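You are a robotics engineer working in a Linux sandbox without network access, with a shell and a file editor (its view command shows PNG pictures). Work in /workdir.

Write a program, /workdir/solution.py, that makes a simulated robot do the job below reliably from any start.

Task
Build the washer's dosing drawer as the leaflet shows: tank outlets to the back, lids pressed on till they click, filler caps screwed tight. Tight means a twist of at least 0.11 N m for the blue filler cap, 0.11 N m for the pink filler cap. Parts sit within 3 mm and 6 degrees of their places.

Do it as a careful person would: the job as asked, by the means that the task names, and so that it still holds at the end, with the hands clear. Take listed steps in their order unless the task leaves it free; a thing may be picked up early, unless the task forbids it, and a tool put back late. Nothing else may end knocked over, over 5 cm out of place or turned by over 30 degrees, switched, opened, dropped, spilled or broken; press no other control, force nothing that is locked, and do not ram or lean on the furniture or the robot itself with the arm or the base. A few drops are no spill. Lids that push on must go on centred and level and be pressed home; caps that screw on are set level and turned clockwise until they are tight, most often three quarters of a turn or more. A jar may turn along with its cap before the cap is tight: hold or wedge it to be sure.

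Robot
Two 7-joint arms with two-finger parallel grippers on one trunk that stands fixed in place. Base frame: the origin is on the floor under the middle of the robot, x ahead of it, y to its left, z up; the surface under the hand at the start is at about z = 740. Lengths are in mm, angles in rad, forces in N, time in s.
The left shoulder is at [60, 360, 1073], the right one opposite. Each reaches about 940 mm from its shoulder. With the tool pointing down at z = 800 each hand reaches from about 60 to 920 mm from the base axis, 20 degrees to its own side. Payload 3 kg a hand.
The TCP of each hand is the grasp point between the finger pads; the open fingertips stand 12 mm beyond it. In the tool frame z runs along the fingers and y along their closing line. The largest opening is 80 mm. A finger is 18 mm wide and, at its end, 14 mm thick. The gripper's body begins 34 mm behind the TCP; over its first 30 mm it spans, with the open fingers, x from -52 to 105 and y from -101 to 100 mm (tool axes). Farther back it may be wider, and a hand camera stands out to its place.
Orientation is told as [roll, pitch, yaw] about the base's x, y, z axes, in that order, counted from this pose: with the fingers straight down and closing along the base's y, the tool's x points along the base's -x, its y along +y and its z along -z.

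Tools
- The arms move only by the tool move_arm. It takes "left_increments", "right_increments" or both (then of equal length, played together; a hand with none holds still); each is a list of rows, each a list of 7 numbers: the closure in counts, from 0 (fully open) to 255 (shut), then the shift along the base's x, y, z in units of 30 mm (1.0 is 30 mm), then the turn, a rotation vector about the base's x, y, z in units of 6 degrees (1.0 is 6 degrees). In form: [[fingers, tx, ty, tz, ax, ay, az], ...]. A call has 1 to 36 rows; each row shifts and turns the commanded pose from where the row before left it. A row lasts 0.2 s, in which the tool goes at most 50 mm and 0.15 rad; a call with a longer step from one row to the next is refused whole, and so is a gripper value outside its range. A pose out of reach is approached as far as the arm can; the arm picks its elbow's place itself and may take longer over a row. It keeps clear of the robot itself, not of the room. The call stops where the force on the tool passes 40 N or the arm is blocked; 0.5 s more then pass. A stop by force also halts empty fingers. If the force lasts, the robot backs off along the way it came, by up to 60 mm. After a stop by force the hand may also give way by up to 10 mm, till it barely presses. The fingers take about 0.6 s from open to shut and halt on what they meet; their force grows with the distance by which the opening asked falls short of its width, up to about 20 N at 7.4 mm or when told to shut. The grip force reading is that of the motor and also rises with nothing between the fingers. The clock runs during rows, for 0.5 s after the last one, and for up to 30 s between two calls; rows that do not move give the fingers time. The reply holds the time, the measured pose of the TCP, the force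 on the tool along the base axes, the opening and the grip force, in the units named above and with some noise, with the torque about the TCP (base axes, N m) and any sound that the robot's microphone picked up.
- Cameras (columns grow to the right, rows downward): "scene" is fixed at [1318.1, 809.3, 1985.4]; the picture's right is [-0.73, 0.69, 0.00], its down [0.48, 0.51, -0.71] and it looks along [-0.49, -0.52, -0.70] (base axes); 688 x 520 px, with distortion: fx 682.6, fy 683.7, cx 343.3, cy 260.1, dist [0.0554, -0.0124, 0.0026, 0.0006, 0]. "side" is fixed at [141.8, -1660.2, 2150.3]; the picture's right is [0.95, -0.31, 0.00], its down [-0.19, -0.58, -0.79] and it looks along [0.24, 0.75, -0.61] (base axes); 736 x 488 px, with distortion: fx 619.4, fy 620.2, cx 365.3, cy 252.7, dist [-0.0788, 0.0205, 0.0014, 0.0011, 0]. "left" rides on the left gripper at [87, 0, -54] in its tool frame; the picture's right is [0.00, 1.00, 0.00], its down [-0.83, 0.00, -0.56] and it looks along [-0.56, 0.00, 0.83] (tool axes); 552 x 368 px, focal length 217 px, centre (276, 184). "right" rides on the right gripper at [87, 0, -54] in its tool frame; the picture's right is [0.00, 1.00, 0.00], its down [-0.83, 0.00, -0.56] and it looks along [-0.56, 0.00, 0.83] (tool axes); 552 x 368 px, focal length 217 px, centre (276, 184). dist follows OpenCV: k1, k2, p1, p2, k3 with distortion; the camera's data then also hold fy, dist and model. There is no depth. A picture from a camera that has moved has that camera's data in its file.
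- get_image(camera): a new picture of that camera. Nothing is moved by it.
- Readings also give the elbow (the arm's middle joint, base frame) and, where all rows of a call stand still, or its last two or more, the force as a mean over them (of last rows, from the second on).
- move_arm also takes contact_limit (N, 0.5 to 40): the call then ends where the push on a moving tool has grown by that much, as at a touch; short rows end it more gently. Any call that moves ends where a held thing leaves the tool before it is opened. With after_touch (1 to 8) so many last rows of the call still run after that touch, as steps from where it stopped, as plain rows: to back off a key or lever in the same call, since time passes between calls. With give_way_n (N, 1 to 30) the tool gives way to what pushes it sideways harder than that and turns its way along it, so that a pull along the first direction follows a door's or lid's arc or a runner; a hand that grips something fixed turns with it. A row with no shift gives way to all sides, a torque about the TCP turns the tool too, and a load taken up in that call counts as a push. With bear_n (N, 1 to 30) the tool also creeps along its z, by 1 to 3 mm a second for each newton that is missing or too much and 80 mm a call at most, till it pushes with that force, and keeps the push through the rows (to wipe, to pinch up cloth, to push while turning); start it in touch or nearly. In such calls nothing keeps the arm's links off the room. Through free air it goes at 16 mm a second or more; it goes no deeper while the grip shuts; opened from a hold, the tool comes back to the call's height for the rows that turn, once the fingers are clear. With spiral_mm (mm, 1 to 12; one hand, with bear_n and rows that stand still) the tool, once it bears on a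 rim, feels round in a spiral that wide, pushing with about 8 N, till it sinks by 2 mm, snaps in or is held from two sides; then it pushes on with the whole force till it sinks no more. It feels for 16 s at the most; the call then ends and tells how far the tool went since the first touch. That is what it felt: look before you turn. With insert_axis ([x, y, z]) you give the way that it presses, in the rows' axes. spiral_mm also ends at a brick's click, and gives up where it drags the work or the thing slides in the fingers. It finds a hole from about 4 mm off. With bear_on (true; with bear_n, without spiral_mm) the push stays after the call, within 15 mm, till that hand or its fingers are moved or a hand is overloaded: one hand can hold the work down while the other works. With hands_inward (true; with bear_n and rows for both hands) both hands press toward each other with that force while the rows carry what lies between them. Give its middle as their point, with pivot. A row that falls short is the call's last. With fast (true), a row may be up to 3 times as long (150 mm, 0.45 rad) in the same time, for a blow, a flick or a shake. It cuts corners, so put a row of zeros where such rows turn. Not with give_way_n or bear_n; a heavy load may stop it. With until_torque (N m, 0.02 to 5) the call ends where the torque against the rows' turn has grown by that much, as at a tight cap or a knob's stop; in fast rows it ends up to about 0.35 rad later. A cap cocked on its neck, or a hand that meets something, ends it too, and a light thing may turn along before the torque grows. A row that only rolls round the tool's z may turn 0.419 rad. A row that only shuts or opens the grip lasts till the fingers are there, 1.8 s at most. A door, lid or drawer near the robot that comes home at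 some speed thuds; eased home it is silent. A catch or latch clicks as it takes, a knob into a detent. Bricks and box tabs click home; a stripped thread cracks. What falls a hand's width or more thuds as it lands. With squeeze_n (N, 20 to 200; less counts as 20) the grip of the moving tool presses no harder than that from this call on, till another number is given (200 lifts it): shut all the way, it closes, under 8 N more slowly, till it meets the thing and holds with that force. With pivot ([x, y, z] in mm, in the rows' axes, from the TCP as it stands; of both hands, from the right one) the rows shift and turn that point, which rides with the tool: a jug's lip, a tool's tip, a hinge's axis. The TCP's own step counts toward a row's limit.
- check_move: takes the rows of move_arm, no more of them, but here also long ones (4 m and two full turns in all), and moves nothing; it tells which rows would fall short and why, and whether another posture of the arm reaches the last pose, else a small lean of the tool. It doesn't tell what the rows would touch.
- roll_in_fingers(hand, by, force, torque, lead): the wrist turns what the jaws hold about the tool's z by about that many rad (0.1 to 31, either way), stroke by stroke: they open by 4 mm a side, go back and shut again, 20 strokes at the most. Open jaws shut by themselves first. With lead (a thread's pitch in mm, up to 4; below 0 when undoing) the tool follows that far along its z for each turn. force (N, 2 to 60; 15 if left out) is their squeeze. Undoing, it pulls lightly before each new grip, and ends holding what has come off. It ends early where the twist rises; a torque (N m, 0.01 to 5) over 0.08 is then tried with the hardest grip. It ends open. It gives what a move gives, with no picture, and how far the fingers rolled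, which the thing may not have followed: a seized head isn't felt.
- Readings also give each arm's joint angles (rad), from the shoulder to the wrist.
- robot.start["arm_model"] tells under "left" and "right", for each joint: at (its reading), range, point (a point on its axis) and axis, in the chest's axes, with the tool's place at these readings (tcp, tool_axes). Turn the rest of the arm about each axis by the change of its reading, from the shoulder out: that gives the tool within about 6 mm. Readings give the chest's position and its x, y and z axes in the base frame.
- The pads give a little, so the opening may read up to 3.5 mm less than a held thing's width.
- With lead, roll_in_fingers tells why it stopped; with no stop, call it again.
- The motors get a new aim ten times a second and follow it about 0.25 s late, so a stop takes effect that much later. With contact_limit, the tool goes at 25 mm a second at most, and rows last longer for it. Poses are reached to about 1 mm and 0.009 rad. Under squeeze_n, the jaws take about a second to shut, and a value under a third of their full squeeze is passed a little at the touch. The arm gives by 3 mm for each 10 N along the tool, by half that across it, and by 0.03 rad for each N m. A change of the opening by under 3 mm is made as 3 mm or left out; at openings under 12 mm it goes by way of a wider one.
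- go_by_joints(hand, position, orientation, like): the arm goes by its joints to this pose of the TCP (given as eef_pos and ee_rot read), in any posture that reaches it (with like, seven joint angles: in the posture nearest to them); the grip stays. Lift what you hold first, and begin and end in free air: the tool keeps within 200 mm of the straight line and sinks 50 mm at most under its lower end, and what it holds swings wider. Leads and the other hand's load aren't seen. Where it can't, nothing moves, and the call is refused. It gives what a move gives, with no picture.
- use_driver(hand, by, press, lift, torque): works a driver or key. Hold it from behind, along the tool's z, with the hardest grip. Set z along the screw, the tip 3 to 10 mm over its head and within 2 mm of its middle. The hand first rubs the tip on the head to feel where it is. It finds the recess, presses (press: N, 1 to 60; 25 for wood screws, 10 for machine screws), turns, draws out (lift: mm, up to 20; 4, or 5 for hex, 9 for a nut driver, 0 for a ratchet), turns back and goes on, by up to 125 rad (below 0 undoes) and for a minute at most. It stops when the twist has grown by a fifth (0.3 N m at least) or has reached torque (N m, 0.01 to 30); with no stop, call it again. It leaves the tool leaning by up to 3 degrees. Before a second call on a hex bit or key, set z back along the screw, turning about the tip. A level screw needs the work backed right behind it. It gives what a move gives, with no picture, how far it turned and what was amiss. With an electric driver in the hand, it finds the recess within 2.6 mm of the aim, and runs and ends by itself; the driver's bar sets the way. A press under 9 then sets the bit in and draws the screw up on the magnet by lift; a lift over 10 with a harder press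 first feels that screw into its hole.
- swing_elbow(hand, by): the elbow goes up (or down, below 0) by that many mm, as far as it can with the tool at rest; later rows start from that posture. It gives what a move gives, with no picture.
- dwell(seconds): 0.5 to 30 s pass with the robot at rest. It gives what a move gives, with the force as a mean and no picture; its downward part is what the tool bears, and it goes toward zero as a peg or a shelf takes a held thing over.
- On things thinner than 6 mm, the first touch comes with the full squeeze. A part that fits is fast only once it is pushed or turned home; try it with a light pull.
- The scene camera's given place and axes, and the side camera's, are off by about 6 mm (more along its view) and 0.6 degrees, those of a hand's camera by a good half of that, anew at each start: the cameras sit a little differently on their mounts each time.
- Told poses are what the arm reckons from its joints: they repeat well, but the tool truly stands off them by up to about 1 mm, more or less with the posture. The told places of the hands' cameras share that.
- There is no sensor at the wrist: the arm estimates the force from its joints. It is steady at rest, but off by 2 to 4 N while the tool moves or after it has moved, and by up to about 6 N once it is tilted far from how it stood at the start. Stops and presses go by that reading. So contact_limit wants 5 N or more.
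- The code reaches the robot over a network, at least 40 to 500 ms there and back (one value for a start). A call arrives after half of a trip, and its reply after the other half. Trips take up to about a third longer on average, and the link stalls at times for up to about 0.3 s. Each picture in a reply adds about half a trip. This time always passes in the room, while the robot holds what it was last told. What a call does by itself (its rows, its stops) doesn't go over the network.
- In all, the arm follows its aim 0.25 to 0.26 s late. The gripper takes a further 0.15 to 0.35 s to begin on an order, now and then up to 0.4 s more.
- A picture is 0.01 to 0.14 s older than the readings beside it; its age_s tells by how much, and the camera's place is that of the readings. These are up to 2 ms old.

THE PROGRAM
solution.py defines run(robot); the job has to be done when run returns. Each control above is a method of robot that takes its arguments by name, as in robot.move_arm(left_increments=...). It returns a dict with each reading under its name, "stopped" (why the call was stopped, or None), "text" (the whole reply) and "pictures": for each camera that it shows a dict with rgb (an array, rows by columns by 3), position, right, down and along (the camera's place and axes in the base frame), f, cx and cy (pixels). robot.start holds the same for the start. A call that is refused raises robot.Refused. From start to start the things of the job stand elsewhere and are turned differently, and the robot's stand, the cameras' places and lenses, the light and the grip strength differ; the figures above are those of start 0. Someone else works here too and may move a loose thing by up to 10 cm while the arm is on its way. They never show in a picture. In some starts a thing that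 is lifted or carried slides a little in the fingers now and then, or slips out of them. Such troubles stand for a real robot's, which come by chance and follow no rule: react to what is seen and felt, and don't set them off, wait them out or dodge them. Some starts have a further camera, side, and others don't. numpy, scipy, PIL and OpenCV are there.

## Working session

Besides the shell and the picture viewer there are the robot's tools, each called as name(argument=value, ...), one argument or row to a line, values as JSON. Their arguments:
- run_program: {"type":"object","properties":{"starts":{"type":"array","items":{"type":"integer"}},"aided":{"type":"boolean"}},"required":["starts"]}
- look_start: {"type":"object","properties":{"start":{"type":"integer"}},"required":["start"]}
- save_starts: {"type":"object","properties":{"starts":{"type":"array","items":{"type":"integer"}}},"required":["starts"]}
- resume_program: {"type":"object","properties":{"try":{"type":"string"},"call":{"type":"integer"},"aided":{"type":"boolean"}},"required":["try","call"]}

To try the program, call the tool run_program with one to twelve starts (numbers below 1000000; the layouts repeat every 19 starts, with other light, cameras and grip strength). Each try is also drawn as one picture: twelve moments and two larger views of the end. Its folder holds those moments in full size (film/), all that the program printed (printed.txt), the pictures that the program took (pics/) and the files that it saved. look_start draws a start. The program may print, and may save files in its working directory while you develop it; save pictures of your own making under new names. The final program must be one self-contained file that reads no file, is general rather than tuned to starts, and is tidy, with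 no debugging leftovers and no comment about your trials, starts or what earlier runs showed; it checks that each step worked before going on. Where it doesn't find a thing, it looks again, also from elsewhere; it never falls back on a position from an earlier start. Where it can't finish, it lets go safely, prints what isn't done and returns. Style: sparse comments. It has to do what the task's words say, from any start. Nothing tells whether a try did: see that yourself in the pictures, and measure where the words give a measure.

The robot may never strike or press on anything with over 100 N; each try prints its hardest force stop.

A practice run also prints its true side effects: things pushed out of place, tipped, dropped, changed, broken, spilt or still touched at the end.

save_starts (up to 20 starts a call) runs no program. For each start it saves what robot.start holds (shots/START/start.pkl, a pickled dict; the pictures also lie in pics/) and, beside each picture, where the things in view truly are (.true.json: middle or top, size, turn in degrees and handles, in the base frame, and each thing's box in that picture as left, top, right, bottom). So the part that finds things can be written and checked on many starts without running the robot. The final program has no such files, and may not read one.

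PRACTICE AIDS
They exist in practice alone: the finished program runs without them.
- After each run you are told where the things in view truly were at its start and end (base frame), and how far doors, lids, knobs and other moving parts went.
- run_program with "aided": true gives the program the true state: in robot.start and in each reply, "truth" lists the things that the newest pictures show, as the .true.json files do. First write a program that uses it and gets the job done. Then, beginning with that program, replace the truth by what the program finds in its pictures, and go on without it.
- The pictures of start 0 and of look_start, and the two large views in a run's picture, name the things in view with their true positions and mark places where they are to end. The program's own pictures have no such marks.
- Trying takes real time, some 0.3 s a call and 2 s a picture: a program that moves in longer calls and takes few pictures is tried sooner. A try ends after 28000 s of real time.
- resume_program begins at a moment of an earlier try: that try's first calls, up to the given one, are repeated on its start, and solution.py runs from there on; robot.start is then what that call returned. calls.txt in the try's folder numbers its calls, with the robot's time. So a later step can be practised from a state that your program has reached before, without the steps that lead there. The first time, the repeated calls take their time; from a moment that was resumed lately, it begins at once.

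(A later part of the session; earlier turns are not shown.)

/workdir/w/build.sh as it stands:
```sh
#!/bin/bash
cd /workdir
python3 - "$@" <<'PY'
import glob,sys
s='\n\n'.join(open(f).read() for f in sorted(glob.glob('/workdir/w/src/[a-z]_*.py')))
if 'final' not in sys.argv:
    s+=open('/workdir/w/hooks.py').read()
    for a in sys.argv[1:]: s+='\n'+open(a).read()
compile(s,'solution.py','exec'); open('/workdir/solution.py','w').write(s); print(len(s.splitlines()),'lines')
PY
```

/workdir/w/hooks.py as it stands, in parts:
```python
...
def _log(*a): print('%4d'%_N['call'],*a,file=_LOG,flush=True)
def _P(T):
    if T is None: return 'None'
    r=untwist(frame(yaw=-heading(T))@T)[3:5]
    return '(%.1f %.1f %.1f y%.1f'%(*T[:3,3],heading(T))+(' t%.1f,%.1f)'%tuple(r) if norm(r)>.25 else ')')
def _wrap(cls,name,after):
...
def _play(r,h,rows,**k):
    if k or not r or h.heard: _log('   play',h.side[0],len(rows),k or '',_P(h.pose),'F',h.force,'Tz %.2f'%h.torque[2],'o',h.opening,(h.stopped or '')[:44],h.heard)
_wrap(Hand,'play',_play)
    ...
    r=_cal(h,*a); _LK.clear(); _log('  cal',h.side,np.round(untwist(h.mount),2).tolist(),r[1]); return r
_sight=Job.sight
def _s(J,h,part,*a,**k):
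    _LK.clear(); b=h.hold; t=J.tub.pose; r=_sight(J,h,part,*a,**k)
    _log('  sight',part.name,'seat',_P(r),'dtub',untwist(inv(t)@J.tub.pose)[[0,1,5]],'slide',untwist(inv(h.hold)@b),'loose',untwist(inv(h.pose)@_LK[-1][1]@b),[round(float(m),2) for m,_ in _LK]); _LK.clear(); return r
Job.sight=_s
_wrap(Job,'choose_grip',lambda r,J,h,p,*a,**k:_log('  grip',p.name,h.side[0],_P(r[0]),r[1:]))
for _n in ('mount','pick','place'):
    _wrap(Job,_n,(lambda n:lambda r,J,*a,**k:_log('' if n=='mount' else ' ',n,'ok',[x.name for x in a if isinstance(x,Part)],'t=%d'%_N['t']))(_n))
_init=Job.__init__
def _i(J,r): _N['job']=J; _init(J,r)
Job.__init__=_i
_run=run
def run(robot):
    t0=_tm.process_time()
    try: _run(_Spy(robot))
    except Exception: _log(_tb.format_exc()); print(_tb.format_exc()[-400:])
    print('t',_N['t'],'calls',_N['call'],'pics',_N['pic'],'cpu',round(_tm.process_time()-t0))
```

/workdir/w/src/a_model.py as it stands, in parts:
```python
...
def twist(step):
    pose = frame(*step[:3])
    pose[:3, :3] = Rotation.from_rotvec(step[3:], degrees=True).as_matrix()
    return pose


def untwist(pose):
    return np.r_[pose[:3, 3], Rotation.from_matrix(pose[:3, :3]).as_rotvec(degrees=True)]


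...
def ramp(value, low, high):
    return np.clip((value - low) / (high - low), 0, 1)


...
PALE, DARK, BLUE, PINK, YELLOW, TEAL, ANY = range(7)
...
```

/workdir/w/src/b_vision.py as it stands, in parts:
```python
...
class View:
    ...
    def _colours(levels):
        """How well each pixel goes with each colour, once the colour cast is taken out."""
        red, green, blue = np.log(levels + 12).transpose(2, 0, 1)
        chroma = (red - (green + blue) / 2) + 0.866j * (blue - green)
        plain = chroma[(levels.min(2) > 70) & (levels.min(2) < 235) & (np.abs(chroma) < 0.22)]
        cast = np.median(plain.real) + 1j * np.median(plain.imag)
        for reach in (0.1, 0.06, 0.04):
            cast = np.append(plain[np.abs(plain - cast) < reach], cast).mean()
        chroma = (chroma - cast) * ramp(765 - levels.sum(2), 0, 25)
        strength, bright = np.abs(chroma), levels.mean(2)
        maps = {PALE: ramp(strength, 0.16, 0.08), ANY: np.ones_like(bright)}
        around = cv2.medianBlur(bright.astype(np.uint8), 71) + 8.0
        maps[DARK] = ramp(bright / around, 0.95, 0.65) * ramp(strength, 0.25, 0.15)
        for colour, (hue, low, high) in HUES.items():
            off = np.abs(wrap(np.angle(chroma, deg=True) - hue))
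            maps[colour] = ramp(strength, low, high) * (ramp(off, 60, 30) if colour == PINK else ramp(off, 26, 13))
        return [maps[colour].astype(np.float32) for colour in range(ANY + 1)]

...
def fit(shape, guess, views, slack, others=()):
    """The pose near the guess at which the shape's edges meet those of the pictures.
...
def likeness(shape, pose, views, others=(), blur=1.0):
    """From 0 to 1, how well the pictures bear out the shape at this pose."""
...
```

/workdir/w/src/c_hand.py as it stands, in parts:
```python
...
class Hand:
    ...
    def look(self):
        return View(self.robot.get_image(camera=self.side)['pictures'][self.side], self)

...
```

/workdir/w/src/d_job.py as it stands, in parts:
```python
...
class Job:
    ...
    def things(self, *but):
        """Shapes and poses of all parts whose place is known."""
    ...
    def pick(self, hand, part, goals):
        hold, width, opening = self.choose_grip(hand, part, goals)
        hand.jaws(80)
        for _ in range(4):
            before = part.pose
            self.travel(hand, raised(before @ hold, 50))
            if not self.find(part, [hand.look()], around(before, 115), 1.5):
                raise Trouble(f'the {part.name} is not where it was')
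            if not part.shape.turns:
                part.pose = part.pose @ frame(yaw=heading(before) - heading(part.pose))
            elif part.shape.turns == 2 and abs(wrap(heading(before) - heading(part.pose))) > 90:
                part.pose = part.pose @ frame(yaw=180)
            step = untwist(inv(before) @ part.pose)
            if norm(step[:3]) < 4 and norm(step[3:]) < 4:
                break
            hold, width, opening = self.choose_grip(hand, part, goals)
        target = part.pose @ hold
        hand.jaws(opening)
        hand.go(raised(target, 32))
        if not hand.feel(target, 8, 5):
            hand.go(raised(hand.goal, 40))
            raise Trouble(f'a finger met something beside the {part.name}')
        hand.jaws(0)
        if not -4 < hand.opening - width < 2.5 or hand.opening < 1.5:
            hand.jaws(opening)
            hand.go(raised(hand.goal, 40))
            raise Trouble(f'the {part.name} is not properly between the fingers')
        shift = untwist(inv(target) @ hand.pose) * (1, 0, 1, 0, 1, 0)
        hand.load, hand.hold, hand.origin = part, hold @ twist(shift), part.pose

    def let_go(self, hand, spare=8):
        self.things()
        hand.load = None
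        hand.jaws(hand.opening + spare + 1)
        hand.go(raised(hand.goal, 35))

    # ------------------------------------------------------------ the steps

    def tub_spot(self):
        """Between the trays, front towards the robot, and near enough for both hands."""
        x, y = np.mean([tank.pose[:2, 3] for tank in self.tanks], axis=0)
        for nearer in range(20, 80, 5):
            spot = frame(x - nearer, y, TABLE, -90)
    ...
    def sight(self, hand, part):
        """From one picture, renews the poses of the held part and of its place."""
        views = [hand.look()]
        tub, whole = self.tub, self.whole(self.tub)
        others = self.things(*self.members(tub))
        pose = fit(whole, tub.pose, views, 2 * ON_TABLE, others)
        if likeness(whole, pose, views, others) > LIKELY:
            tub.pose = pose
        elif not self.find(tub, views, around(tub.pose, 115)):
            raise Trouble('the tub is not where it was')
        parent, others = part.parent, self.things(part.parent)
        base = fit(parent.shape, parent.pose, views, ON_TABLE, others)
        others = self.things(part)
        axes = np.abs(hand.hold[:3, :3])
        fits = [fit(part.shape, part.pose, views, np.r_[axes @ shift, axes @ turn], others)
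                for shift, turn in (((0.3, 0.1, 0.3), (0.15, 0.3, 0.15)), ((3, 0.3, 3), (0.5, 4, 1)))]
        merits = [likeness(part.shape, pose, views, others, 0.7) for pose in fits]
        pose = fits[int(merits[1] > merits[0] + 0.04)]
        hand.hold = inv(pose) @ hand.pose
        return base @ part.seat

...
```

View /workdir/w/a.png

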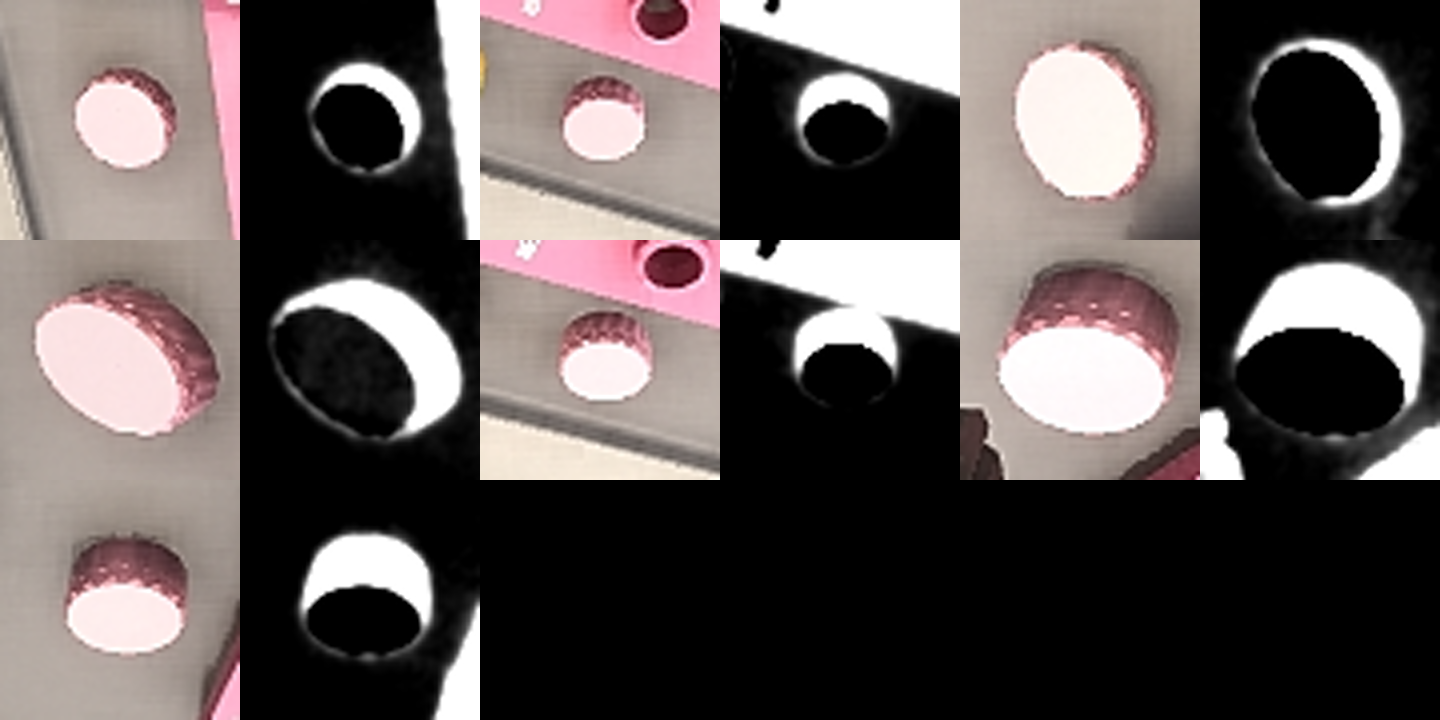

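```bash
cd /workdir; python3 - <<'EOF'
f='w/src/b_vision.py'; s=open(f).read()
s=s.replace("""        chroma = (chroma - cast) * ramp(765 - levels.sum(2), 0, 25)
""","""        chroma = chroma - cast
        burnt = ramp(levels.max(2), 243, 252) * ramp(levels.min(2), 185, 215)
""")
s=s.replace("""            maps[colour] = ramp(strength, low, high) * (ramp(off, 60, 30) if colour == PINK else ramp(off, 26, 13))
""","""            match = ramp(strength, low, high) * (ramp(off, 60, 30) if colour == PINK else ramp(off, 26, 13))
            maps[colour] = np.maximum(match, burnt * (0.55 if colour == PINK else 0.3))
""")
open(f,'w').write(s)
f='w/src/d_job.py'; s=open(f).read()
s=s.replace("""        shift = untwist(inv(target) @ hand.pose) * (1, 0, 1, 0, 1, 0)
        hand.load, hand.hold, hand.origin = part, hold @ twist(shift), part.pose
""","""        shift = untwist(inv(target) @ hand.pose) * (1, 0, 1, 0, 1, 0)
        hand.load, hand.hold, hand.origin = part, hold @ twist(shift), part.pose
        if part is not self.tub:
            views, others = [hand.look()], self.things(part)
            pose = fit(part.shape, part.pose, views, (1, 1, 0.1, 0.05, 0.05, 0.5), others)
            hand.hold = inv(pose) @ hand.pose
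            hand.first_sight = self.in_hand(hand, views)[0]

    def in_hand(self, hand, views):
        \"\"\"The held part's pose in the hand's frame as the pictures show it, and how sure that is.\"\"\"
        part, others = hand.load, self.things(hand.load)
        axes = np.abs(hand.hold[:3, :3])
        pose = fit(part.shape, part.pose, views, np.r_[axes @ (2.5, 0.3, 2.5), axes @ (0.4, 3, 0.6)], others)
        return inv(hand.pose) @ pose, likeness(part.shape, pose, views, others)
""")
s=s.replace(s[s.index("        others = self.things(part)\n        axes = np.abs(hand.hold[:3, :3])\n        fits"):s.index("        return base @ part.seat")],
"""        seen, merit = self.in_hand(hand, views)
        slide = untwist(inv(hand.first_sight) @ seen)
        if norm(slide[:3]) > 1.5 or norm(slide[3:]) > 1.5:
            hand.hold = hand.hold @ hand.first_sight @ inv(seen)
            hand.first_sight = seen
""")
open(f,'w').write(s)
f='w/hooks.py'; s=open(f).read()
s=s.replace("""    if k or not r or h.heard: _log('   play',h.side[0],len(rows),k or '',_P(h.pose),""","""    e=(h.pose-h.goal)[:3,3]
    if k or not r or h.heard or norm(e)>1: _log('   play',h.side[0],len(rows),list(k.values()) or '',_P(h.pose),'e',e,""")
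s=s.replace("(h.stopped or '')[:44]","(h.stopped or '').split(':')[-1][:30]")
s=s[:s.index("_sight=Job.sight")]+"""_sight=Job.sight
def _s(J,h,part,*a,**k):
    _LK.clear(); t=J.tub.pose; r=_sight(J,h,part,*a,**k)
    _log('  sight',part.name,'seat',_P(r),'dtub',untwist(inv(t)@J.tub.pose)[[0,1,5]],[round(float(m),2) for m,_ in _LK[:1]]); _LK.clear(); return r
Job.sight=_s
def _ih(r,J,h,*a,**k):
    d=lambda a,b:np.r_[(b-a)[:3,3],untwist(b@inv(a))[3:]]
    new=getattr(h,'_last',None) is not h.origin; h._last=h.origin
    _log('   inhand',_P(inv(h.hold)),'bias' if new else 'slide',d(inv(h.hold) if new else h.first_sight,r[0]),'%.2f'%r[1])
_wrap(Job,'in_hand',_ih)
"""+s[s.index("_wrap(Job,'choose_grip'"):]
s=s.replace("print(_tb.format_exc()[-400:])","print(_tb.format_exc().splitlines()[-1])").replace("_log(_tb.format_exc());","_log(' '.join(l.strip().split(', ',1)[-1] for l in _tb.format_exc().splitlines() if l.startswith('  File') and not l.endswith(' g')),_tb.format_exc().splitlines()[-1]);")
open(f,'w').write(s)
EOF
w/build.sh
```

```text
1062 lines
```

run_program(
  starts=[0],
)

```text
start 0: the program ran to its end; ended at 440 s after 252 calls; force stops 0; side effects: none; picture: runs/018_start0/film.png
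truly, at the start (base frame, mm): drawer tub middle [644.0, -12.0, 758.0], turned 37.0 degrees; blue tank middle [573.0, 196.0, 774.0], turned -92.0 degrees; filter tube middle [518.0, 364.0, 768.0], turned -92.0 degrees; level float middle [575.0, 358.0, 752.0], turned -92.0 degrees; pink tank middle [579.0, -232.0, 774.0], turned -92.0 degrees; filter tube middle [513.0, -395.0, 768.0], turned -92.0 degrees; level float middle [570.0, -393.0, 752.0], turned -92.0 degrees; gel flap middle [697.0, -254.0, 768.0], turned -92.0 degrees; drawer front middle [700.0, 270.0, 779.0], turned -92.0 degrees; blue tank lid middle [568.0, 282.0, 755.0], turned -92.0 degrees; blue filler cap middle [638.0, 356.0, 751.0], turned -92.0 degrees; pink tank lid middle [632.0, -335.0, 755.0], turned 89.0 degrees; pink filler cap middle [633.0, -396.0, 751.0], turned -92.0 degrees; softener parts tray middle [611.0, -311.0, 748.0], turned -92.0 degrees; detergent parts tray middle [610.0, 273.0, 746.0], turned -92.0 degrees
truly, at the end (base frame, mm): drawer tub middle [541.0, -15.0, 758.0], turned -91.0 degrees; blue tank middle [555.0, 46.0, 774.0], turned -91.0 degrees; filter tube middle [583.0, 45.0, 772.0], turned -123.0 degrees; level float middle [516.0, 46.0, 756.0], turned -155.0 degrees; pink tank middle [552.0, -75.0, 774.0], turned -91.0 degrees; filter tube middle [581.0, -76.0, 772.0], turned -47.0 degrees; level float middle [513.0, -75.0, 756.0], turned -48.0 degrees; gel flap middle [527.0, -15.0, 768.0], turned -91.0 degrees; drawer front middle [700.0, 270.0, 779.0], turned -92.0 degrees; blue tank lid middle [547.0, 46.0, 811.0], turned -91.0 degrees; blue filler cap middle [547.0, 46.0, 822.0], turned -49.0 degrees; pink tank lid middle [545.0, -75.0, 811.0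], turned 89.0 degrees; pink filler cap middle [545.0, -75.0, 823.0], turned 125.0 degrees; softener parts tray middle [611.0, -311.0, 748.0], turned -92.0 degrees; detergent parts tray middle [610.0, 273.0, 746.0], turned -92.0 degrees; drawer leaflet middle [965.0, -5.0, 873.0], turned -77.0 degrees
<run_path>.Trouble: the right hand does not get there
t 440.0 calls 252 pics 54 cpu 56
```

```bash
cd /workdir; cut -c1-200 runs/018_start0/log.txt | grep -v '   pic' | tail -n +18 | grep -v ' grip \| ok '
```

```text
  25    play r 12  (594.9 -220.8 909.5 y19.9 t0.3,0.1) e [0.2 1.  0.1] F [-1.  -0.2  0. ] Tz 0.18 o 80.0  
  27    play r 12  (579.7 -251.9 909.3 y-70.1) e [-0.4  1.1 -0.1] F [-0.2  0.9  1.6] Tz 0.09 o 80.0  
  28   cal right [-1.28, 0.12, 0.23, 0.29, 0.41, -0.32] 6
  28   find pink tank True (571.7 -230.6 744.0 y-91.9) 0.78/0.64 [8, 9, 10, 11, 12, 13]
  28   find pink lid True (632.3 -334.1 744.0 y89.6) 0.77/0.41 [8, 9, 10, 11, 12, 13]
  28   find gel flap True (696.9 -253.0 744.0 y87.7) 0.79/0.40 [8, 9, 10, 11, 12, 13]
  28   find pink filler cap True (633.4 -395.3 744.0 y0.0) 0.58/0.00 [8, 9, 10, 11, 12, 13]
  28   find pink tank's float True (570.1 -393.1 744.0 y0.0) 0.71/0.27 [8, 9, 10, 11, 12, 13]
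  28   find pink tank's filter tube True (512.9 -395.3 744.0 y0.0) 0.73/0.34 [8, 9, 10, 11, 12, 13]
  29    play r 9  (592.2 -29.4 963.5 y0.3 t0.0,-0.3) e [-0.8  1.2 -0.3] F [ 1.3 -1.3  1.2] Tz 0.11 o 80.0  
  31    play r 9  (519.0 -399.5 999.6 y0.3 t0.1,-0.2) e [-1.   0.5 -0.4] F [ 0.2 -0.2  1. ] Tz 0.19 o 80.0  
  31   find tub True (640.3 -6.1 740.0 y36.8) 0.61/0.41 [7, 14]
  32    play r 1  (519.2 -399.0 999.4 y0.2) e [-0.8  1.  -0.6] F [-0.1  0.2  1.2] Tz 0.25 o 80.0  
  33    play r 11  (608.3 -15.6 823.0 y-53.2) e [-0.7  1.5 -1. ] F [-1.8 -0.8  1.1] Tz 0.28 o 80.0  
  34   find tub True (640.1 -6.0 740.0 y36.8) 0.68/0.44 [15]
  35    play r 1  (608.8 -15.7 823.3 y-53.2) e [-0.2  1.4 -0.7] F [-1.8 -0.3  0.9] Tz 0.28 o 17.2  
  36    play r 1  (609.0 -15.3 805.7 y-53.2) e [ 0.1  1.6 -0.3] F [ 0.3 -1.1  1. ] Tz 0.29 o 17.2  
  37    play r 7 [8] (608.9 -15.4 773.3 y-53.2) e [ 0.   1.5 -0.7] F [ 0.4 -1.9  2.5] Tz 0.23 o 17.2  
  38    play r 1  (608.9 -15.5 773.4 y-53.3) e [ 0.   1.4 -0.6] F [ 0.9 -1.9  2.3] Tz 0.17 o 3.1  
  38    shut 3.1 (608.9 -15.5 773.4 y-53.3)
  39    play r 8  (516.5 -26.2 776.4 y-53.2 t-0.2,0.2) e [-0.5  1.  -1. ] F [ 0.5 -0.3 -2. ] Tz 0.15 o 3.1  
  40    play r 32  (559.5 16.2 777.2 y-179.9) e [-0.6  1.8 -0.2] F [ 1.7 -0.4  4.1] Tz 0.09 o 3.1  
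  41    play r 2 [8] (559.4 16.2 777.2 y180.0) e [0. 0. 0.] F [ 0.7 -0.3  1.6] Tz 0.09 o 3.1  the force on the tool changed 
  42    play r 1  (560.3 15.7 777.3 y180.0) e [ 0.9 -0.5  0.1] F [0.7 0.8 1.5] Tz 0.14 o 17.9  
  43    play r 1  (560.5 15.1 812.3 y180.0) e [ 1.1 -1.1  0.1] F [ 0.1 -0.5  1.5] Tz 0.06 o 17.9  
  44    play r 1  (560.2 15.6 812.3 y180.0) e [ 0.8 -0.6  0.1] F [-0.3 -0.4  1.6] Tz 0.05 o 80.0  
  45    play r 24  (698.0 -253.8 840.0 y-2.2 t0.1,0.2) e [ 1.1 -0.8 -1. ] F [-0.8  1.1  0.1] Tz 0.09 o 80.0  
  46   find gel flap True (696.7 -253.4 744.0 y87.9) 0.85/0.38 [16]
  47    play r 1  (697.9 -253.7 840.1 y-2.0) e [ 1.  -0.7 -0.9] F [-0.9  1.   0.1] Tz 0.07 o 72.9  
  48    play r 1  (697.5 -254.0 821.8 y-2.0) e [ 0.8 -0.6 -1.2] F [-0.6 -0.1  1.2] Tz 0.11 o 72.9  
  49    play r 7 [8] (697.3 -253.6 790.1 y-2.0) e [ 0.6 -0.2 -0.9] F [-0.4 -0.4  1.4] Tz 0.25 o 72.9  
  50    play r 1  (697.2 -253.7 789.6 y-2.0) e [ 0.5 -0.3 -1.4] F [-0.5 -0.5  1.4] Tz 0.24 o 58.1  
  50    shut 58.1 (697.2 -253.7 789.6 y-2.0)
  51    inhand (0.2 0.5 -45.6 y90.0) bias [-0.7  0.1  0.4  0.   0.2  0. ] 0.79
  52    play r 16  (530.7 -16.1 833.8 y0.0 t0.0,0.4) e [ 1.5 -0.2 -0.6] F [-1.2  0.2  1.1] Tz 0.06 o 58.1  
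  53    inhand (0.2 0.5 -45.6 y90.0) slide [ 0.6 -0.2  0.4  0.1 -1.4 -0.1] 0.94
  53   sight gel flap seat (529.1 -15.5 747.8 y-89.7) dtub [-0.  -0.2  0.3] [0.48]
  54    play r 1  (530.9 -16.4 827.4 y0.5 t-0.0,0.4) e [ 1.8 -0.4 -1. ] F [ 0.3 -1.5  1. ] Tz 0.00 o 58.1  
  55    play r 1  (529.3 -16.5 825.4 y0.5 t0.0,0.5) e [ 1.5 -0.8 -1. ] F [ 0.2 -1.3  2.7] Tz 0.04 o 58.1  
  56    play r 13 [8] (529.4 -16.1 789.7 y0.5 t0.0,0.5) e [0. 0. 0.] F [-1.1 -1.2  2.3] Tz 0.33 o 58.1  the force on the tool changed 
  58    play r 1  (529.1 -16.5 823.5 y0.5 t-0.0,0.4) e [-0.3 -0.4 -1.2] F [-0.5 -1.2  0.1] Tz 0.23 o 67.5  
  61    play l 6  (568.5 197.4 845.1 y-1.7 t-0.2,-0.3) e [-0.7  1.2  0.1] F [-1.2  1.1  0.1] Tz -0.04 o 80.0  
  62   find blue tank True (596.2 189.1 744.0 y-91.5) 0.76/0.58 [19]
  64   find blue tank True (596.2 189.4 744.0 y-91.5) 0.76/0.54 [20]
  66    play l 1  (598.4 189.2 826.3 y-1.7 t-0.2,-0.3) e [-0.8 -0.1 -0.7] F [-0.3  1.9  1.9] Tz 0.01 o 67.9  
  67    play l 7 [8] (598.4 189.1 794.1 y-1.7 t-0.2,-0.3) e [-0.8 -0.2 -0.9] F [1.5 0.8 1.1] Tz 0.04 o 67.9  
  68    play l 1  (598.9 188.9 794.0 y-1.7 t-0.2,-0.3) e [-0.3 -0.4 -1. ] F [0.8 0.4 0.4] Tz 0.02 o 53.8  
  68    shut 53.8 (598.9 188.9 794.0 y-1.7 t-0.2,-0.3)
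  69    inhand (-2.6 0.0 -49.8 y-89.8 t-0.3,0.0) bias [-0.1  0.1  0.2  0.1  0.1  0. ] 0.70
  71    inhand (-2.6 0.0 -49.8 y-89.8 t-0.3,0.0) slide [-0.4 -0.  -0.1  0.1  0.   0. ] 0.69
  71   sight blue tank seat (546.8 48.2 747.8 y-89.8) dtub [-2.5 -1.1 -0.1] [0.46]
  73    inhand (-2.6 0.0 -49.8 y-89.8 t-0.3,0.0) slide [-0.5 -0.1 -0.3  0.1  0.   0. ] 0.69
  73   sight blue tank seat (546.7 48.3 747.8 y-89.6) dtub [-0.1  0.1  0.1] [0.47]
  74    play l 1  (549.0 47.3 833.9 y0.1 t-0.1,-0.4) e [-0.1 -0.9 -0.7] F [-0.8 -0.3 -0.1] Tz -0.04 o 53.8  
  76    play l 14 [8] (548.5 48.1 825.4 y0.2 t0.2,-0.3) e [0. 0. 0.] F [-1.3  0.  -0.6] Tz -0.01 o 53.8  the force on the tool changed 
  79   find tub True (547.7 -13.6 740.0 y-89.5) 0.58/0.41 [24]
  79    inhand (-2.6 0.0 -49.8 y-89.8 t-0.3,0.0) slide [-0.2 -0.2 -0.3  0.1  0.  -0. ] 0.69
  79   sight blue tank seat (547.0 47.4 744.0 y-89.5) dtub [0.9 0.7 0.1] [0.69]
  80    play l 1  (549.8 47.5 831.9 y0.2 t-0.3,-0.3) e [0.4 0.1 1.1] F [-0.9 -1.4  0.2] Tz -0.01 o 53.8  
  82    play l 14 [8] (550.2 47.0 794.2 y0.1 t-0.2,-0.3) e [0. 0. 0.] F [-1.1  0.1  1. ] Tz -0.03 o 53.8  the force on the tool changed 
  86    play l 10  (518.3 400.2 1000.9 y0.1 t-0.4,-0.4) e [-1.7  0.2  0.9] F [ 0.8 -0.6 -1.1] Tz 0.03 o 62.8  
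  88   find pink tank True (572.0 -230.7 744.0 y-92.0) 0.78/0.59 [25]
  91    play r 7 [8] (575.2 -230.4 795.1 y-2.0) e [0.2 0.4 0.1] F [ 0.8 -0.9  2.9] Tz 0.30 o 67.9  
  92    shut 53.8 (575.2 -230.6 795.3 y-2.1 t-0.1,-0.2)
  93    inhand (-3.3 0.5 -51.2 y-89.7 t-0.3,-0.0) bias [-0.2 -0.   0.2  0.1  0.1  0.1] 0.70
  95    inhand (-3.3 0.5 -51.2 y-89.7 t-0.3,-0.0) slide [-0.   0.  -0.5 -0.   0.1 -0.1] 0.68
  95   sight pink tank seat (546.8 -74.0 744.0 y-89.2) dtub [-1.9 -2.2 -0. ] [0.54]
  98    play r 14 [8] (550.2 -74.6 795.4 y0.3 t-0.0,-0.4) e [0. 0. 0.] F [-1.2 -0.5  2.9] Tz 0.30 o 53.8  the force on the tool changed 
 101    play l 1  (518.6 399.9 1000.3 y0.1) e [-1.4 -0.1  0.3] F [-0.3  0.6 -1.2] Tz 0.01 o 80.0  
 102    play r 10  (519.3 -401.2 1000.3 y0.5 t0.3,-0.0) e [-0.7 -1.2  0.3] F [0.2 0.5 1.8] Tz 0.06 o 62.8  
 103    play l 5  (573.1 359.6 813.6 y-14.9) e [-2.2  0.6  0.6] F [-1.8  0.3  1.1] Tz 0.00 o 80.0  
 104   find blue tank's float True (575.6 357.8 744.0 y0.0) 0.76/0.16 [28]
 105    play l 1  (573.6 359.2 813.2 y-14.9 t-0.1,-0.2) e [-1.7  0.2  0.2] F [-2.1  1.   0.2] Tz -0.10 o 39.8  
 106    play l 1  (575.0 358.1 796.1 y-14.9 t-0.1,-0.3) e [-0.6  0.3  1.1] F [-1.   0.1  1.6] Tz 0.09 o 39.8  
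 107    play l 7 [8] (574.4 358.3 763.3 y-14.9) e [-1.2  0.5  0.3] F [-2.3 -0.3  1.8] Tz -0.01 o 39.8  
 108    play l 1  (574.2 358.3 763.2 y-14.9) e [-1.4  0.5  0.2] F [-2.2 -0.3  2. ] Tz -0.01 o 24.6  
 108    shut 24.6 (574.2 358.3 763.2 y-14.9)
 109    inhand (2.5 0.1 -19.2 y15.0) bias [-2.   0.   1.5  0.   0.  -0. ] 0.82
 110    play l 17  (511.8 51.9 825.6 y-89.4 t0.2,-0.3) e [-1.1  0.3  0.4] F [-1.8 -1.2  0.1] Tz -0.12 o 25.0  
 111    inhand (2.5 0.1 -19.2 y15.0) slide [-1.2  0.3 -0.4 -0.4  0.4  0. ] 0.77
 111   sight blue tank's float seat (515.3 47.0 748.0 y-89.8) dtub [ 2.2  2.  -0.2] [0.57]
 112    play l 1  (514.1 50.5 825.5 y-89.8) e [-1.   0.9  0.3] F [-2.  -0.2  0.2] Tz -0.21 o 25.0  
 113    inhand (2.5 0.1 -19.2 y15.0) slide [-1.   0.3 -0.2 -0.3  0.3  0. ] 0.74
 113   sight blue tank's float seat (515.2 47.1 748.0 y-89.7) dtub [0.  0.1 0.1] [0.55]
 114    play l 1  (514.3 50.5 819.1 y-89.7) e [-0.8  0.9 -0.1] F [-1.3  0.7  0.7] Tz -0.05 o 25.0  
 115    play l 1  (514.8 49.8 817.3 y-89.7) e [-0.9  0.8  0.1] F [-1.3  0.6  0.4] Tz 0.04 o 25.0  
 116    play l 6 [8] (514.7 49.5 799.3 y-89.8) e [-1.   0.5  0.1] F [0.2 2.1 1.1] Tz 0.23 o 25.0  
 117    play l 1  (514.7 49.5 799.3 y-89.8) e [-1.   0.5  0.1] F [0.  2.1 1.3] Tz 0.22 o 30.0  
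 118    play l 1  (514.2 50.2 833.5 y-89.8) e [-1.5  1.2 -0.7] F [-1.2  0.8 -0.6] Tz -0.08 o 30.0  
 119    play l 1  (514.5 50.0 833.7 y-89.8) e [-1.2  1.  -0.5] F [-1.4  0.8 -0.3] Tz -0.08 o 79.6  
 120    play l 11  (516.9 365.9 844.1 y-14.8) e [-1.5  1.1  0.1] F [-0.7 -0.1 -1.8] Tz 0.08 o 79.6  
 121   find blue tank's filter tube True (519.1 363.5 744.0 y-0.0) 0.85/0.18 [32]
 122    play l 1  (517.1 365.7 844.0 y-15.0) e [-1.3  0.9 -0. ] F [-0.9  0.8 -1.5] Tz -0.01 o 29.6  
 123    play l 1  (518.4 364.9 826.1 y-14.9) e [-0.7  1.4  0.1] F [-0.7  1.6 -0.1] Tz 0.00 o 29.6  
 124    play l 7 [8] (518.2 364.0 793.7 y-15.0) e [-0.9  0.5 -0.3] F [ 0.7 -0.5  0.6] Tz -0.01 o 29.6  
 125    play l 1  (518.2 364.1 793.7 y-15.0) e [-0.9  0.6 -0.3] F [ 0.9 -0.5  0.8] Tz -0.03 o 15.2  
 125    shut 15.2 (518.2 364.1 793.7 y-15.0)
 126    inhand (1.3 -0.2 -49.7 y15.0) bias [-1.  -0.1  0.7 -0.5  0.1 -0. ] 0.73
 128    inhand (1.3 -0.2 -49.7 y15.0) slide [ 0.  -0.1 -0.3 -0.1  0.1 -0. ] 0.48
 128   sight blue tank's filter tube seat (582.7 48.2 748.1 y-89.8) dtub [-0.9 -0.5 -0. ] [0.6]
 131    play l 10 [8] (582.2 49.1 797.7 y-44.6) e [0. 0. 0.] F [0.4 1.8 1.9] Tz 0.05 o 15.2  the force on the tool changed 
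 133    play l 1  (582.3 50.0 831.9 y-44.6) e [ 0.1  0.9 -0.8] F [-1.   1.  -0.5] Tz -0.15 o 20.3  
 137   find pink tank's float True (569.8 -392.3 744.0 y0.0) 0.74/0.26 [35]
 139    play r 1  (568.8 -392.7 795.5 y45.2 t0.3,0.1) e [-1.  -0.4  0.5] F [-1.2 -0.7  1.9] Tz 0.12 o 39.8  
 140    play r 7 [8] (569.2 -392.9 763.1 y45.2 t0.3,0.1) e [-0.6 -0.6  0.1] F [-0.8 -0.9  2.8] Tz 0.21 o 39.8  
 141    shut 24.6 (569.1 -392.9 763.1 y45.2 t0.3,0.1)
 142    inhand (1.5 0.3 -19.0 y-45.0) bias [-1.8  0.1  1.3  0.1  0.2  0. ] 0.82
 143    play r 16  (514.8 -75.3 824.7 y90.5) e [-0.9  0.3 -0.3] F [-0.7 -1.2  2.6] Tz 0.15 o 24.6  
 144    inhand (1.5 0.3 -19.0 y-45.0) slide [ 0.1 -0.2 -0.2 -0.1  0.  -0. ] 0.81
 144   sight pink tank's float seat (515.1 -72.6 748.0 y-89.3) dtub [-1.1 -1.2  0.8] [0.58]
 146    play r 1  (514.9 -74.5 817.1 y91.0) e [-0.9 -0.8  0. ] F [-0.9 -0.7  2.2] Tz 0.16 o 24.6  
 147    play r 6 [8] (515.1 -73.9 799.4 y91.0) e [-0.7 -0.2  0.3] F [-0.4 -1.2  3.5] Tz 0.23 o 24.6  
 149    play r 1  (515.5 -74.9 834.1 y91.0) e [-0.3 -1.2  0. ] F [-0.2 -0.5  1.1] Tz -0.01 o 29.6  
 150    play r 1  (515.4 -74.6 834.3 y91.0) e [-0.4 -0.9  0.2] F [-0.1 -0.5  1.5] Tz -0.04 o 80.0  
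 151    play r 11  (512.5 -396.4 844.3 y15.2 t0.6,-0.1) e [-0.4 -1.1  0.3] F [0.6 0.9 1.3] Tz 0.07 o 80.0  
 152   find pink tank's filter tube True (512.8 -394.5 744.0 y0.0) 0.77/0.35 [38]
 153    play r 1  (512.5 -396.2 844.1 y15.4 t0.4,0.0) e [-0.4 -0.9  0.1] F [0.4 0.  1.4] Tz 0.06 o 29.6  
 154    play r 1  (512.4 -395.7 826.3 y15.4) e [-0.4 -1.2  0.3] F [-0.2 -0.4  1.4] Tz 0.23 o 29.6  
 155    play r 7 [8] (512.2 -395.9 794.1 y15.4) e [-0.6 -1.4  0.1] F [-0.3 -0.6  2. ] Tz 0.38 o 29.6  
 156    play r 1  (512.2 -395.9 794.2 y15.4) e [-0.6 -1.4  0.2] F [-0.3 -0.6  2.1] Tz 0.38 o 14.8  
 156    shut 14.8 (512.2 -395.9 794.2 y15.4)
 157    inhand (1.3 0.9 -50.2 y-15.0) bias [-1.1  0.2  0.7  0.8  0.2 -0. ] 0.64
 159    inhand (1.3 0.9 -50.2 y-15.0) slide [-1.   0.8 -0.   0.1  0.6  0. ] 0.60
 159   sight pink tank's filter tube seat (581.0 -72.4 748.1 y-89.5) dtub [-0.1 -1.2 -0.7] [0.6]
 160    play r 1  (581.7 -74.9 827.7 y61.0) e [ 0.6 -0.8 -0.6] F [ 0.8 -0.4  1.7] Tz 0.13 o 14.8  
 161    inhand (1.3 0.9 -50.2 y-15.0) slide [-0.5  0.2  0.5  0.1  0.4  0. ] 0.65
 161   sight pink tank's filter tube seat (580.9 -72.7 748.1 y-89.5) dtub [ 0.2 -0.2  0.1] [0.61]
 162    play r 1  (581.2 -75.3 821.6 y61.0) e [ 0.2 -1.  -0.7] F [-1.2 -0.8  3. ] Tz 0.13 o 14.8  
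 163    play r 1  (581.0 -75.4 819.8 y61.0) e [ 0.2 -1.7 -0.5] F [-1.1 -0.1  3. ] Tz 0.23 o 14.8  
 164    play r 10 [8] (581.5 -74.5 798.3 y61.0) e [0. 0. 0.] F [-1.5 -1.7  2.9] Tz 0.33 o 14.8  the force on the tool changed 
 165    play r 1  (580.7 -75.4 798.1 y61.0) e [-0.8 -0.9 -0.2] F [-0.8 -1.3  1.9] Tz 0.45 o 19.9  
 166    play r 1  (580.6 -75.0 832.8 y61.0) e [-0.9 -0.5 -0.5] F [-1.2 -1.4  0.5] Tz 0.17 o 19.9  
 168    play r 10  (518.9 -401.2 1000.3 y-0.2 t0.2,-0.3) e [-1.1 -1.2  0.3] F [-0.4 -0.5  0.4] Tz 0.11 o 19.9  
 170   find blue lid True (569.2 282.2 744.0 y88.3) 0.64/0.39 [42]
 173    play l 7 [8] (569.5 282.3 761.4 y-1.6) e [ 0.3  0.1 -0.1] F [-1.4  0.9  3. ] Tz 0.07 o 67.9  
 174    shut 53.4 (569.3 282.2 761.0 y-1.6)
 175    inhand (-0.1 -0.3 -16.8 y90.0) bias [-0.3 -0.   0.7  0.   0.  -0.2] 0.70
 177   find tub True (545.7 -13.3 740.0 y-89.8) 0.43/0.17 [44]
 177    inhand (-0.1 -0.3 -16.8 y90.0) slide [ 0.3  0.3  0.2 -0.  -0.1  0.1] 0.70
 177   sight blue lid seat (546.2 48.1 800.4 y-90.0) dtub [ 1.2  1.2 -0.2] [0.7]
 179    inhand (-0.1 -0.3 -16.8 y90.0) slide [ 0.3  0.   0.   0.  -0.1  0.1] 0.71
 179   sight blue lid seat (546.4 48.0 800.4 y-90.0) dtub [ 0.1  0.  -0. ] [0.43]
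 182    play l 4 [8] (547.3 47.5 816.3 y0.3 t-0.0,-0.4) e [0. 0. 0.] F [-1.3  1.5 -0.2] Tz 0.02 o 53.4  the force on the tool changed heard: snap
 183    play l 1  (546.7 48.1 817.4 y0.3 t-0.1,-0.4) e [-0.6  0.6  1.1] F [-1.3  1.1  0.1] Tz 0.03 o 62.4  
 185    play l 1  (546.6 47.6 852.1 y0.3 t0.3,-0.1) e [-0.7  0.1  0.8] F [ 0.1  0.5 -0.9] Tz 0.07 o 30.4  
 186    play l 1  (545.0 47.6 835.3 y0.3 t0.2,-0.1) e [-0.7 -0.   1.3] F [-0.8 -0.4  0.2] Tz 0.02 o 30.4  
 187    play l 12 [22] (545.4 47.2 825.6 y0.3 t0.2,-0.1) e [0. 0. 0.] F [-0.9  0.1  3.1] Tz 0.12 o 30.4  the force on the tool changed 
 188    play l 1  (545.1 48.9 855.5 y0.3 t-0.2,0.3) e [-0.6  1.3 -0.5] F [-1.4  0.7  1.2] Tz -0.03 o 30.4  
 189    play r 1  (519.4 -400.8 999.9 y-0.1) e [-0.6 -0.8 -0.1] F [ 0.  -0.7  0.7] Tz 0.08 o 80.0  
 190    play l 9  (518.9 401.3 999.9 y-0.2 t-0.5,0.2) e [-1.1  1.3 -0.1] F [-0.4 -1.7 -0.7] Tz -0.01 o 30.4  
 192   find pink lid True (632.4 -334.0 744.0 y89.6) 0.72/0.45 [46]
 195    play r 7 [8] (606.0 -334.1 761.5 y-0.6 t-0.1,-0.3) e [-0.4 -0.3 -0. ] F [ 0.3 -0.4  2.9] Tz 0.23 o 67.9  
 196    shut 53.4 (606.0 -334.0 761.6 y-0.6 t-0.1,-0.3)
 197    inhand (27.3 0.1 -17.6 y89.8 t0.3,0.0) bias [-0.7 -0.1  0.7  0.   0.1  0.3] 0.70
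 199    inhand (27.3 0.1 -17.6 y89.8 t0.3,0.0) slide [ 0.4  0.5 -0.1 -0.1 -0.3 -0.3] 0.66
 199   sight pink lid seat (546.7 -73.7 800.4 y-89.8) dtub [-1.1 -1.2  0.2] [0.6]
 201    play r 1  (519.4 -74.2 823.2 y0.2 t-0.2,-0.2) e [-0.3 -0.7 -0.7] F [-1.2 -1.4  2.2] Tz 0.16 o 53.4  
 202    play r 4 [8] (520.1 -73.8 816.0 y0.2 t-0.2,-0.2) e [0. 0. 0.] F [-1.  -1.3  2.9] Tz 0.10 o 53.4  the force on the tool changed 
 203    play r 1  (519.2 -74.7 816.1 y0.2 t-0.2,-0.2) e [-0.9 -0.9  0.1] F [-1.1 -1.1  2.4] Tz 0.13 o 62.4  
 204    play r 1  (519.3 -75.0 850.9 y0.2 t-0.2,-0.3) e [-0.8 -1.2 -0.1] F [-0.2  0.   1. ] Tz 0.14 o 62.4  
 205    play r 1  (519.0 -74.8 850.9 y0.2 t-0.2,-0.2) e [-1.1 -1.  -0.1] F [0.  0.1 0.9] Tz 0.08 o 30.4  
 206    play r 1  (543.7 -74.0 834.2 y0.3) e [-1.3 -0.8  0.2] F [ 0.2 -0.4  2.1] Tz 0.15 o 30.4  
 207    play r 12 [22] (544.4 -73.4 825.3 y0.2) e [0. 0. 0.] F [-0.8 -1.3  3. ] Tz 0.23 o 30.4  the force on the tool changed heard: snap
 208    play r 1  (545.0 -74.1 855.2 y0.2) e [-0.  -0.9 -0.8] F [-0.5 -0.6  0.2] Tz 0.04 o 30.4  
 209    play l 1  (518.9 401.2 999.8 y-0.1 t-0.3,0.2) e [-1.1  1.2 -0.2] F [-1.1  0.1  1.3] Tz 0.13 o 80.0  
 210    play r 8  (519.7 -400.7 999.2 y0.3 t0.4,-0.0) e [-0.3 -0.7 -0.8] F [ 0.3 -1.1  1.4] Tz 0.05 o 30.4  
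 211    play l 6  (636.6 358.4 811.1 y-15.3 t-0.3,-6.5) e [-0.8  1.   0.1] F [-1.2  0.2  1.7] Tz -0.06 o 80.0  
 212   find blue filler cap True (638.8 356.0 744.0 y0.0) 0.57/0.20 [49]
 213    play l 1  (636.3 358.4 810.5 y-15.3 t-0.3,-6.5) e [-1.1  1.  -0.5] F [-1.   0.3  1.5] Tz -0.08 o 46.0  
 214    play l 1  (636.3 357.2 793.2 y-15.1 t-0.3,-6.5) e [-1.1  0.9  0.2] F [0.  0.8 1.8] Tz 0.06 o 46.0  
 215    play l 7 [8] (636.9 357.5 760.6 y-15.3 t-0.3,-6.5) e [-0.5  1.2 -0.4] F [-1.7 -0.7  1.2] Tz 0.23 o 46.0  
 216    play l 1  (636.8 357.5 760.5 y-15.3 t-0.2,-6.6) e [-0.6  1.2 -0.5] F [-1.5 -0.7  1.2] Tz 0.24 o 30.8  
 216    shut 30.8 (636.8 357.5 760.5 y-15.3 t-0.2,-6.6)
 217    inhand (1.8 -0.1 -16.8 y15.0 t1.7,6.4) bias [-1.1 -0.1  1.  -0.  -0.3  0. ] 0.65
 218    play l 17  (540.2 51.2 850.2 y-29.9 t-0.2,-6.3) e [-0.9  0.5 -0.3] F [-0.6 -0.1 -0.9] Tz 0.06 o 30.8  
 219    inhand (1.8 -0.1 -16.8 y15.0 t1.7,6.4) slide [-0.1  0.6 -0.   0.3  0.1 -0. ] 0.70
 219   sight blue filler cap seat (546.2 48.0 814.0 y-90.1) dtub [ 0.9  1.5 -0.3] [0.62]
 220    play l 1  (542.9 51.1 843.9 y-30.3 t-0.2,-6.4) e [-0.1  1.1 -0.6] F [-1.3  1.  -0.2] Tz -0.09 o 30.8  
 222    play l 6 [8] (542.9 50.1 835.3 y-30.4 t-0.3,-6.6) e [0. 0. 0.] F [ 0.6  0.1 -1.8] Tz 0.14 o 30.8  the force on the tool changed 
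 223    play l 22 [20, 0.25] (546.9 47.1 832.0 y153.7 t-0.1,-5.6) e [ 4.  -3.  -3.3] F [ 0.7 -0.1 19.7] Tz -0.14 o 30.8  
 224    play l 1  (546.8 47.2 832.1 y153.6 t-0.2,-5.6) e [ 3.9 -2.9 -3.2] F [-1.7 -0.5 -0.2] Tz 0.06 o 40.2  
 225    play l 1  (543.4 49.7 857.1 y153.6 t-0.4,-6.0) e [  0.5  -0.4 -13.2] F [-0.1  0.1 -0.6] Tz -0.11 o 40.2  
 227    play l 30  (545.8 46.3 833.7 y12.5 t0.2,-0.2) e [-0.4 -1.6  0.7] F [-1.   0.5 -2.1] Tz 0.14 o 40.2  
 228    play l 1  (545.8 46.5 833.7 y12.5 t0.1,-0.2) e [-0.4 -1.4  0.7] F [-1.   0.7 -1.7] Tz 0.15 o 31.2  
 228    shut 31.2 (545.8 46.5 833.7 y12.5 t0.1,-0.2)
 229    play l 22 [20, 0.25] (546.1 45.1 825.5 y-109.0 t-0.0,-0.3) e [0. 0. 0.] F [-0.7  0.3  0.5] Tz 0.11 o 31.2  the torque grew by the amount 
 237   find pink filler cap True (633.0 -395.3 744.0 y-0.0) 0.72/0.24 [52]
 240    play r 7 [8] (632.6 -395.4 759.3 y15.0 t0.2,-0.1) e [-0.4 -0.1 -0.7] F [-1.3 -0.1  2.6] Tz 0.32 o 46.0  
 241    shut 31.2 (632.5 -395.4 759.4 y15.0 t0.2,-0.1)
 242    inhand (0.9 0.4 -15.4 y-15.0) bias [-0.2  0.   0.3 -0.2 -0.7  0. ] 0.81
 243    play r 17  (545.0 -75.0 848.6 y30.5 t0.3,-0.1) e [-0.7 -0.1 -0.8] F [-0.5 -0.4  2.9] Tz 0.14 o 31.2  
 244    inhand (0.9 0.4 -15.4 y-15.0) slide [-0.5  0.1  0.2  0.2  0.4  0. ] 0.77
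 244   sight pink filler cap seat (544.4 -74.7 814.0 y-90.3) dtub [ 0.5 -1.3 -0.5] [0.62]
 246    play r 1  (543.1 -75.7 840.6 y30.0 t0.3,-0.1) e [-1.2 -0.3 -0.7] F [-0.6 -0.7  2. ] Tz 0.24 o 31.2  
 247    play r 6 [8] (544.2 -75.4 833.4 y30.0) e [0. 0. 0.] F [-1.5 -0.2  1.5] Tz 0.18 o 31.2  the force on the tool changed 
 248    play r 22 [20, 0.25] (544.7 -74.9 828.8 y-133.2 t0.4,0.3) e [ 0.5  0.5 -4.6] F [ 1.2 -1.2 17.8] Tz 0.23 o 31.2  
 249    play r 1  (544.8 -75.1 828.9 y-133.2 t0.3,0.3) e [ 0.6  0.3 -4.5] F [ 0.8 -0.5  0.5] Tz 0.35 o 40.2  
 250    play r 1  (543.2 -75.2 857.2 y-133.2 t0.3,-0.2) e [ -1.    0.2 -11.2] F [-0.4 -0.8  1. ] Tz -0.04 o 40.2  
 251    play r 2  (543.9 -75.7 858.1 y-133.7 t0.3,-0.2) e [ -0.3  -0.3 -10.3] F [ 0.5 -1.1  2.2] Tz 0.20 o 40.2  
 252    play r 2  (543.9 -75.8 858.1 y-133.7 t0.3,-0.2) e [ -0.3  -0.4 -10.3] F [ 0.4 -1.2  2.3] Tz 0.19 o 40.2  
 252 !! mount Trouble the right hand does not get there
 252 line 1060, in run line 988, in run line 982, in build line 970, in mount line 955, in screw line 866, in let_go line 590, in go <run_path>.Trouble: the right hand does not get there
```

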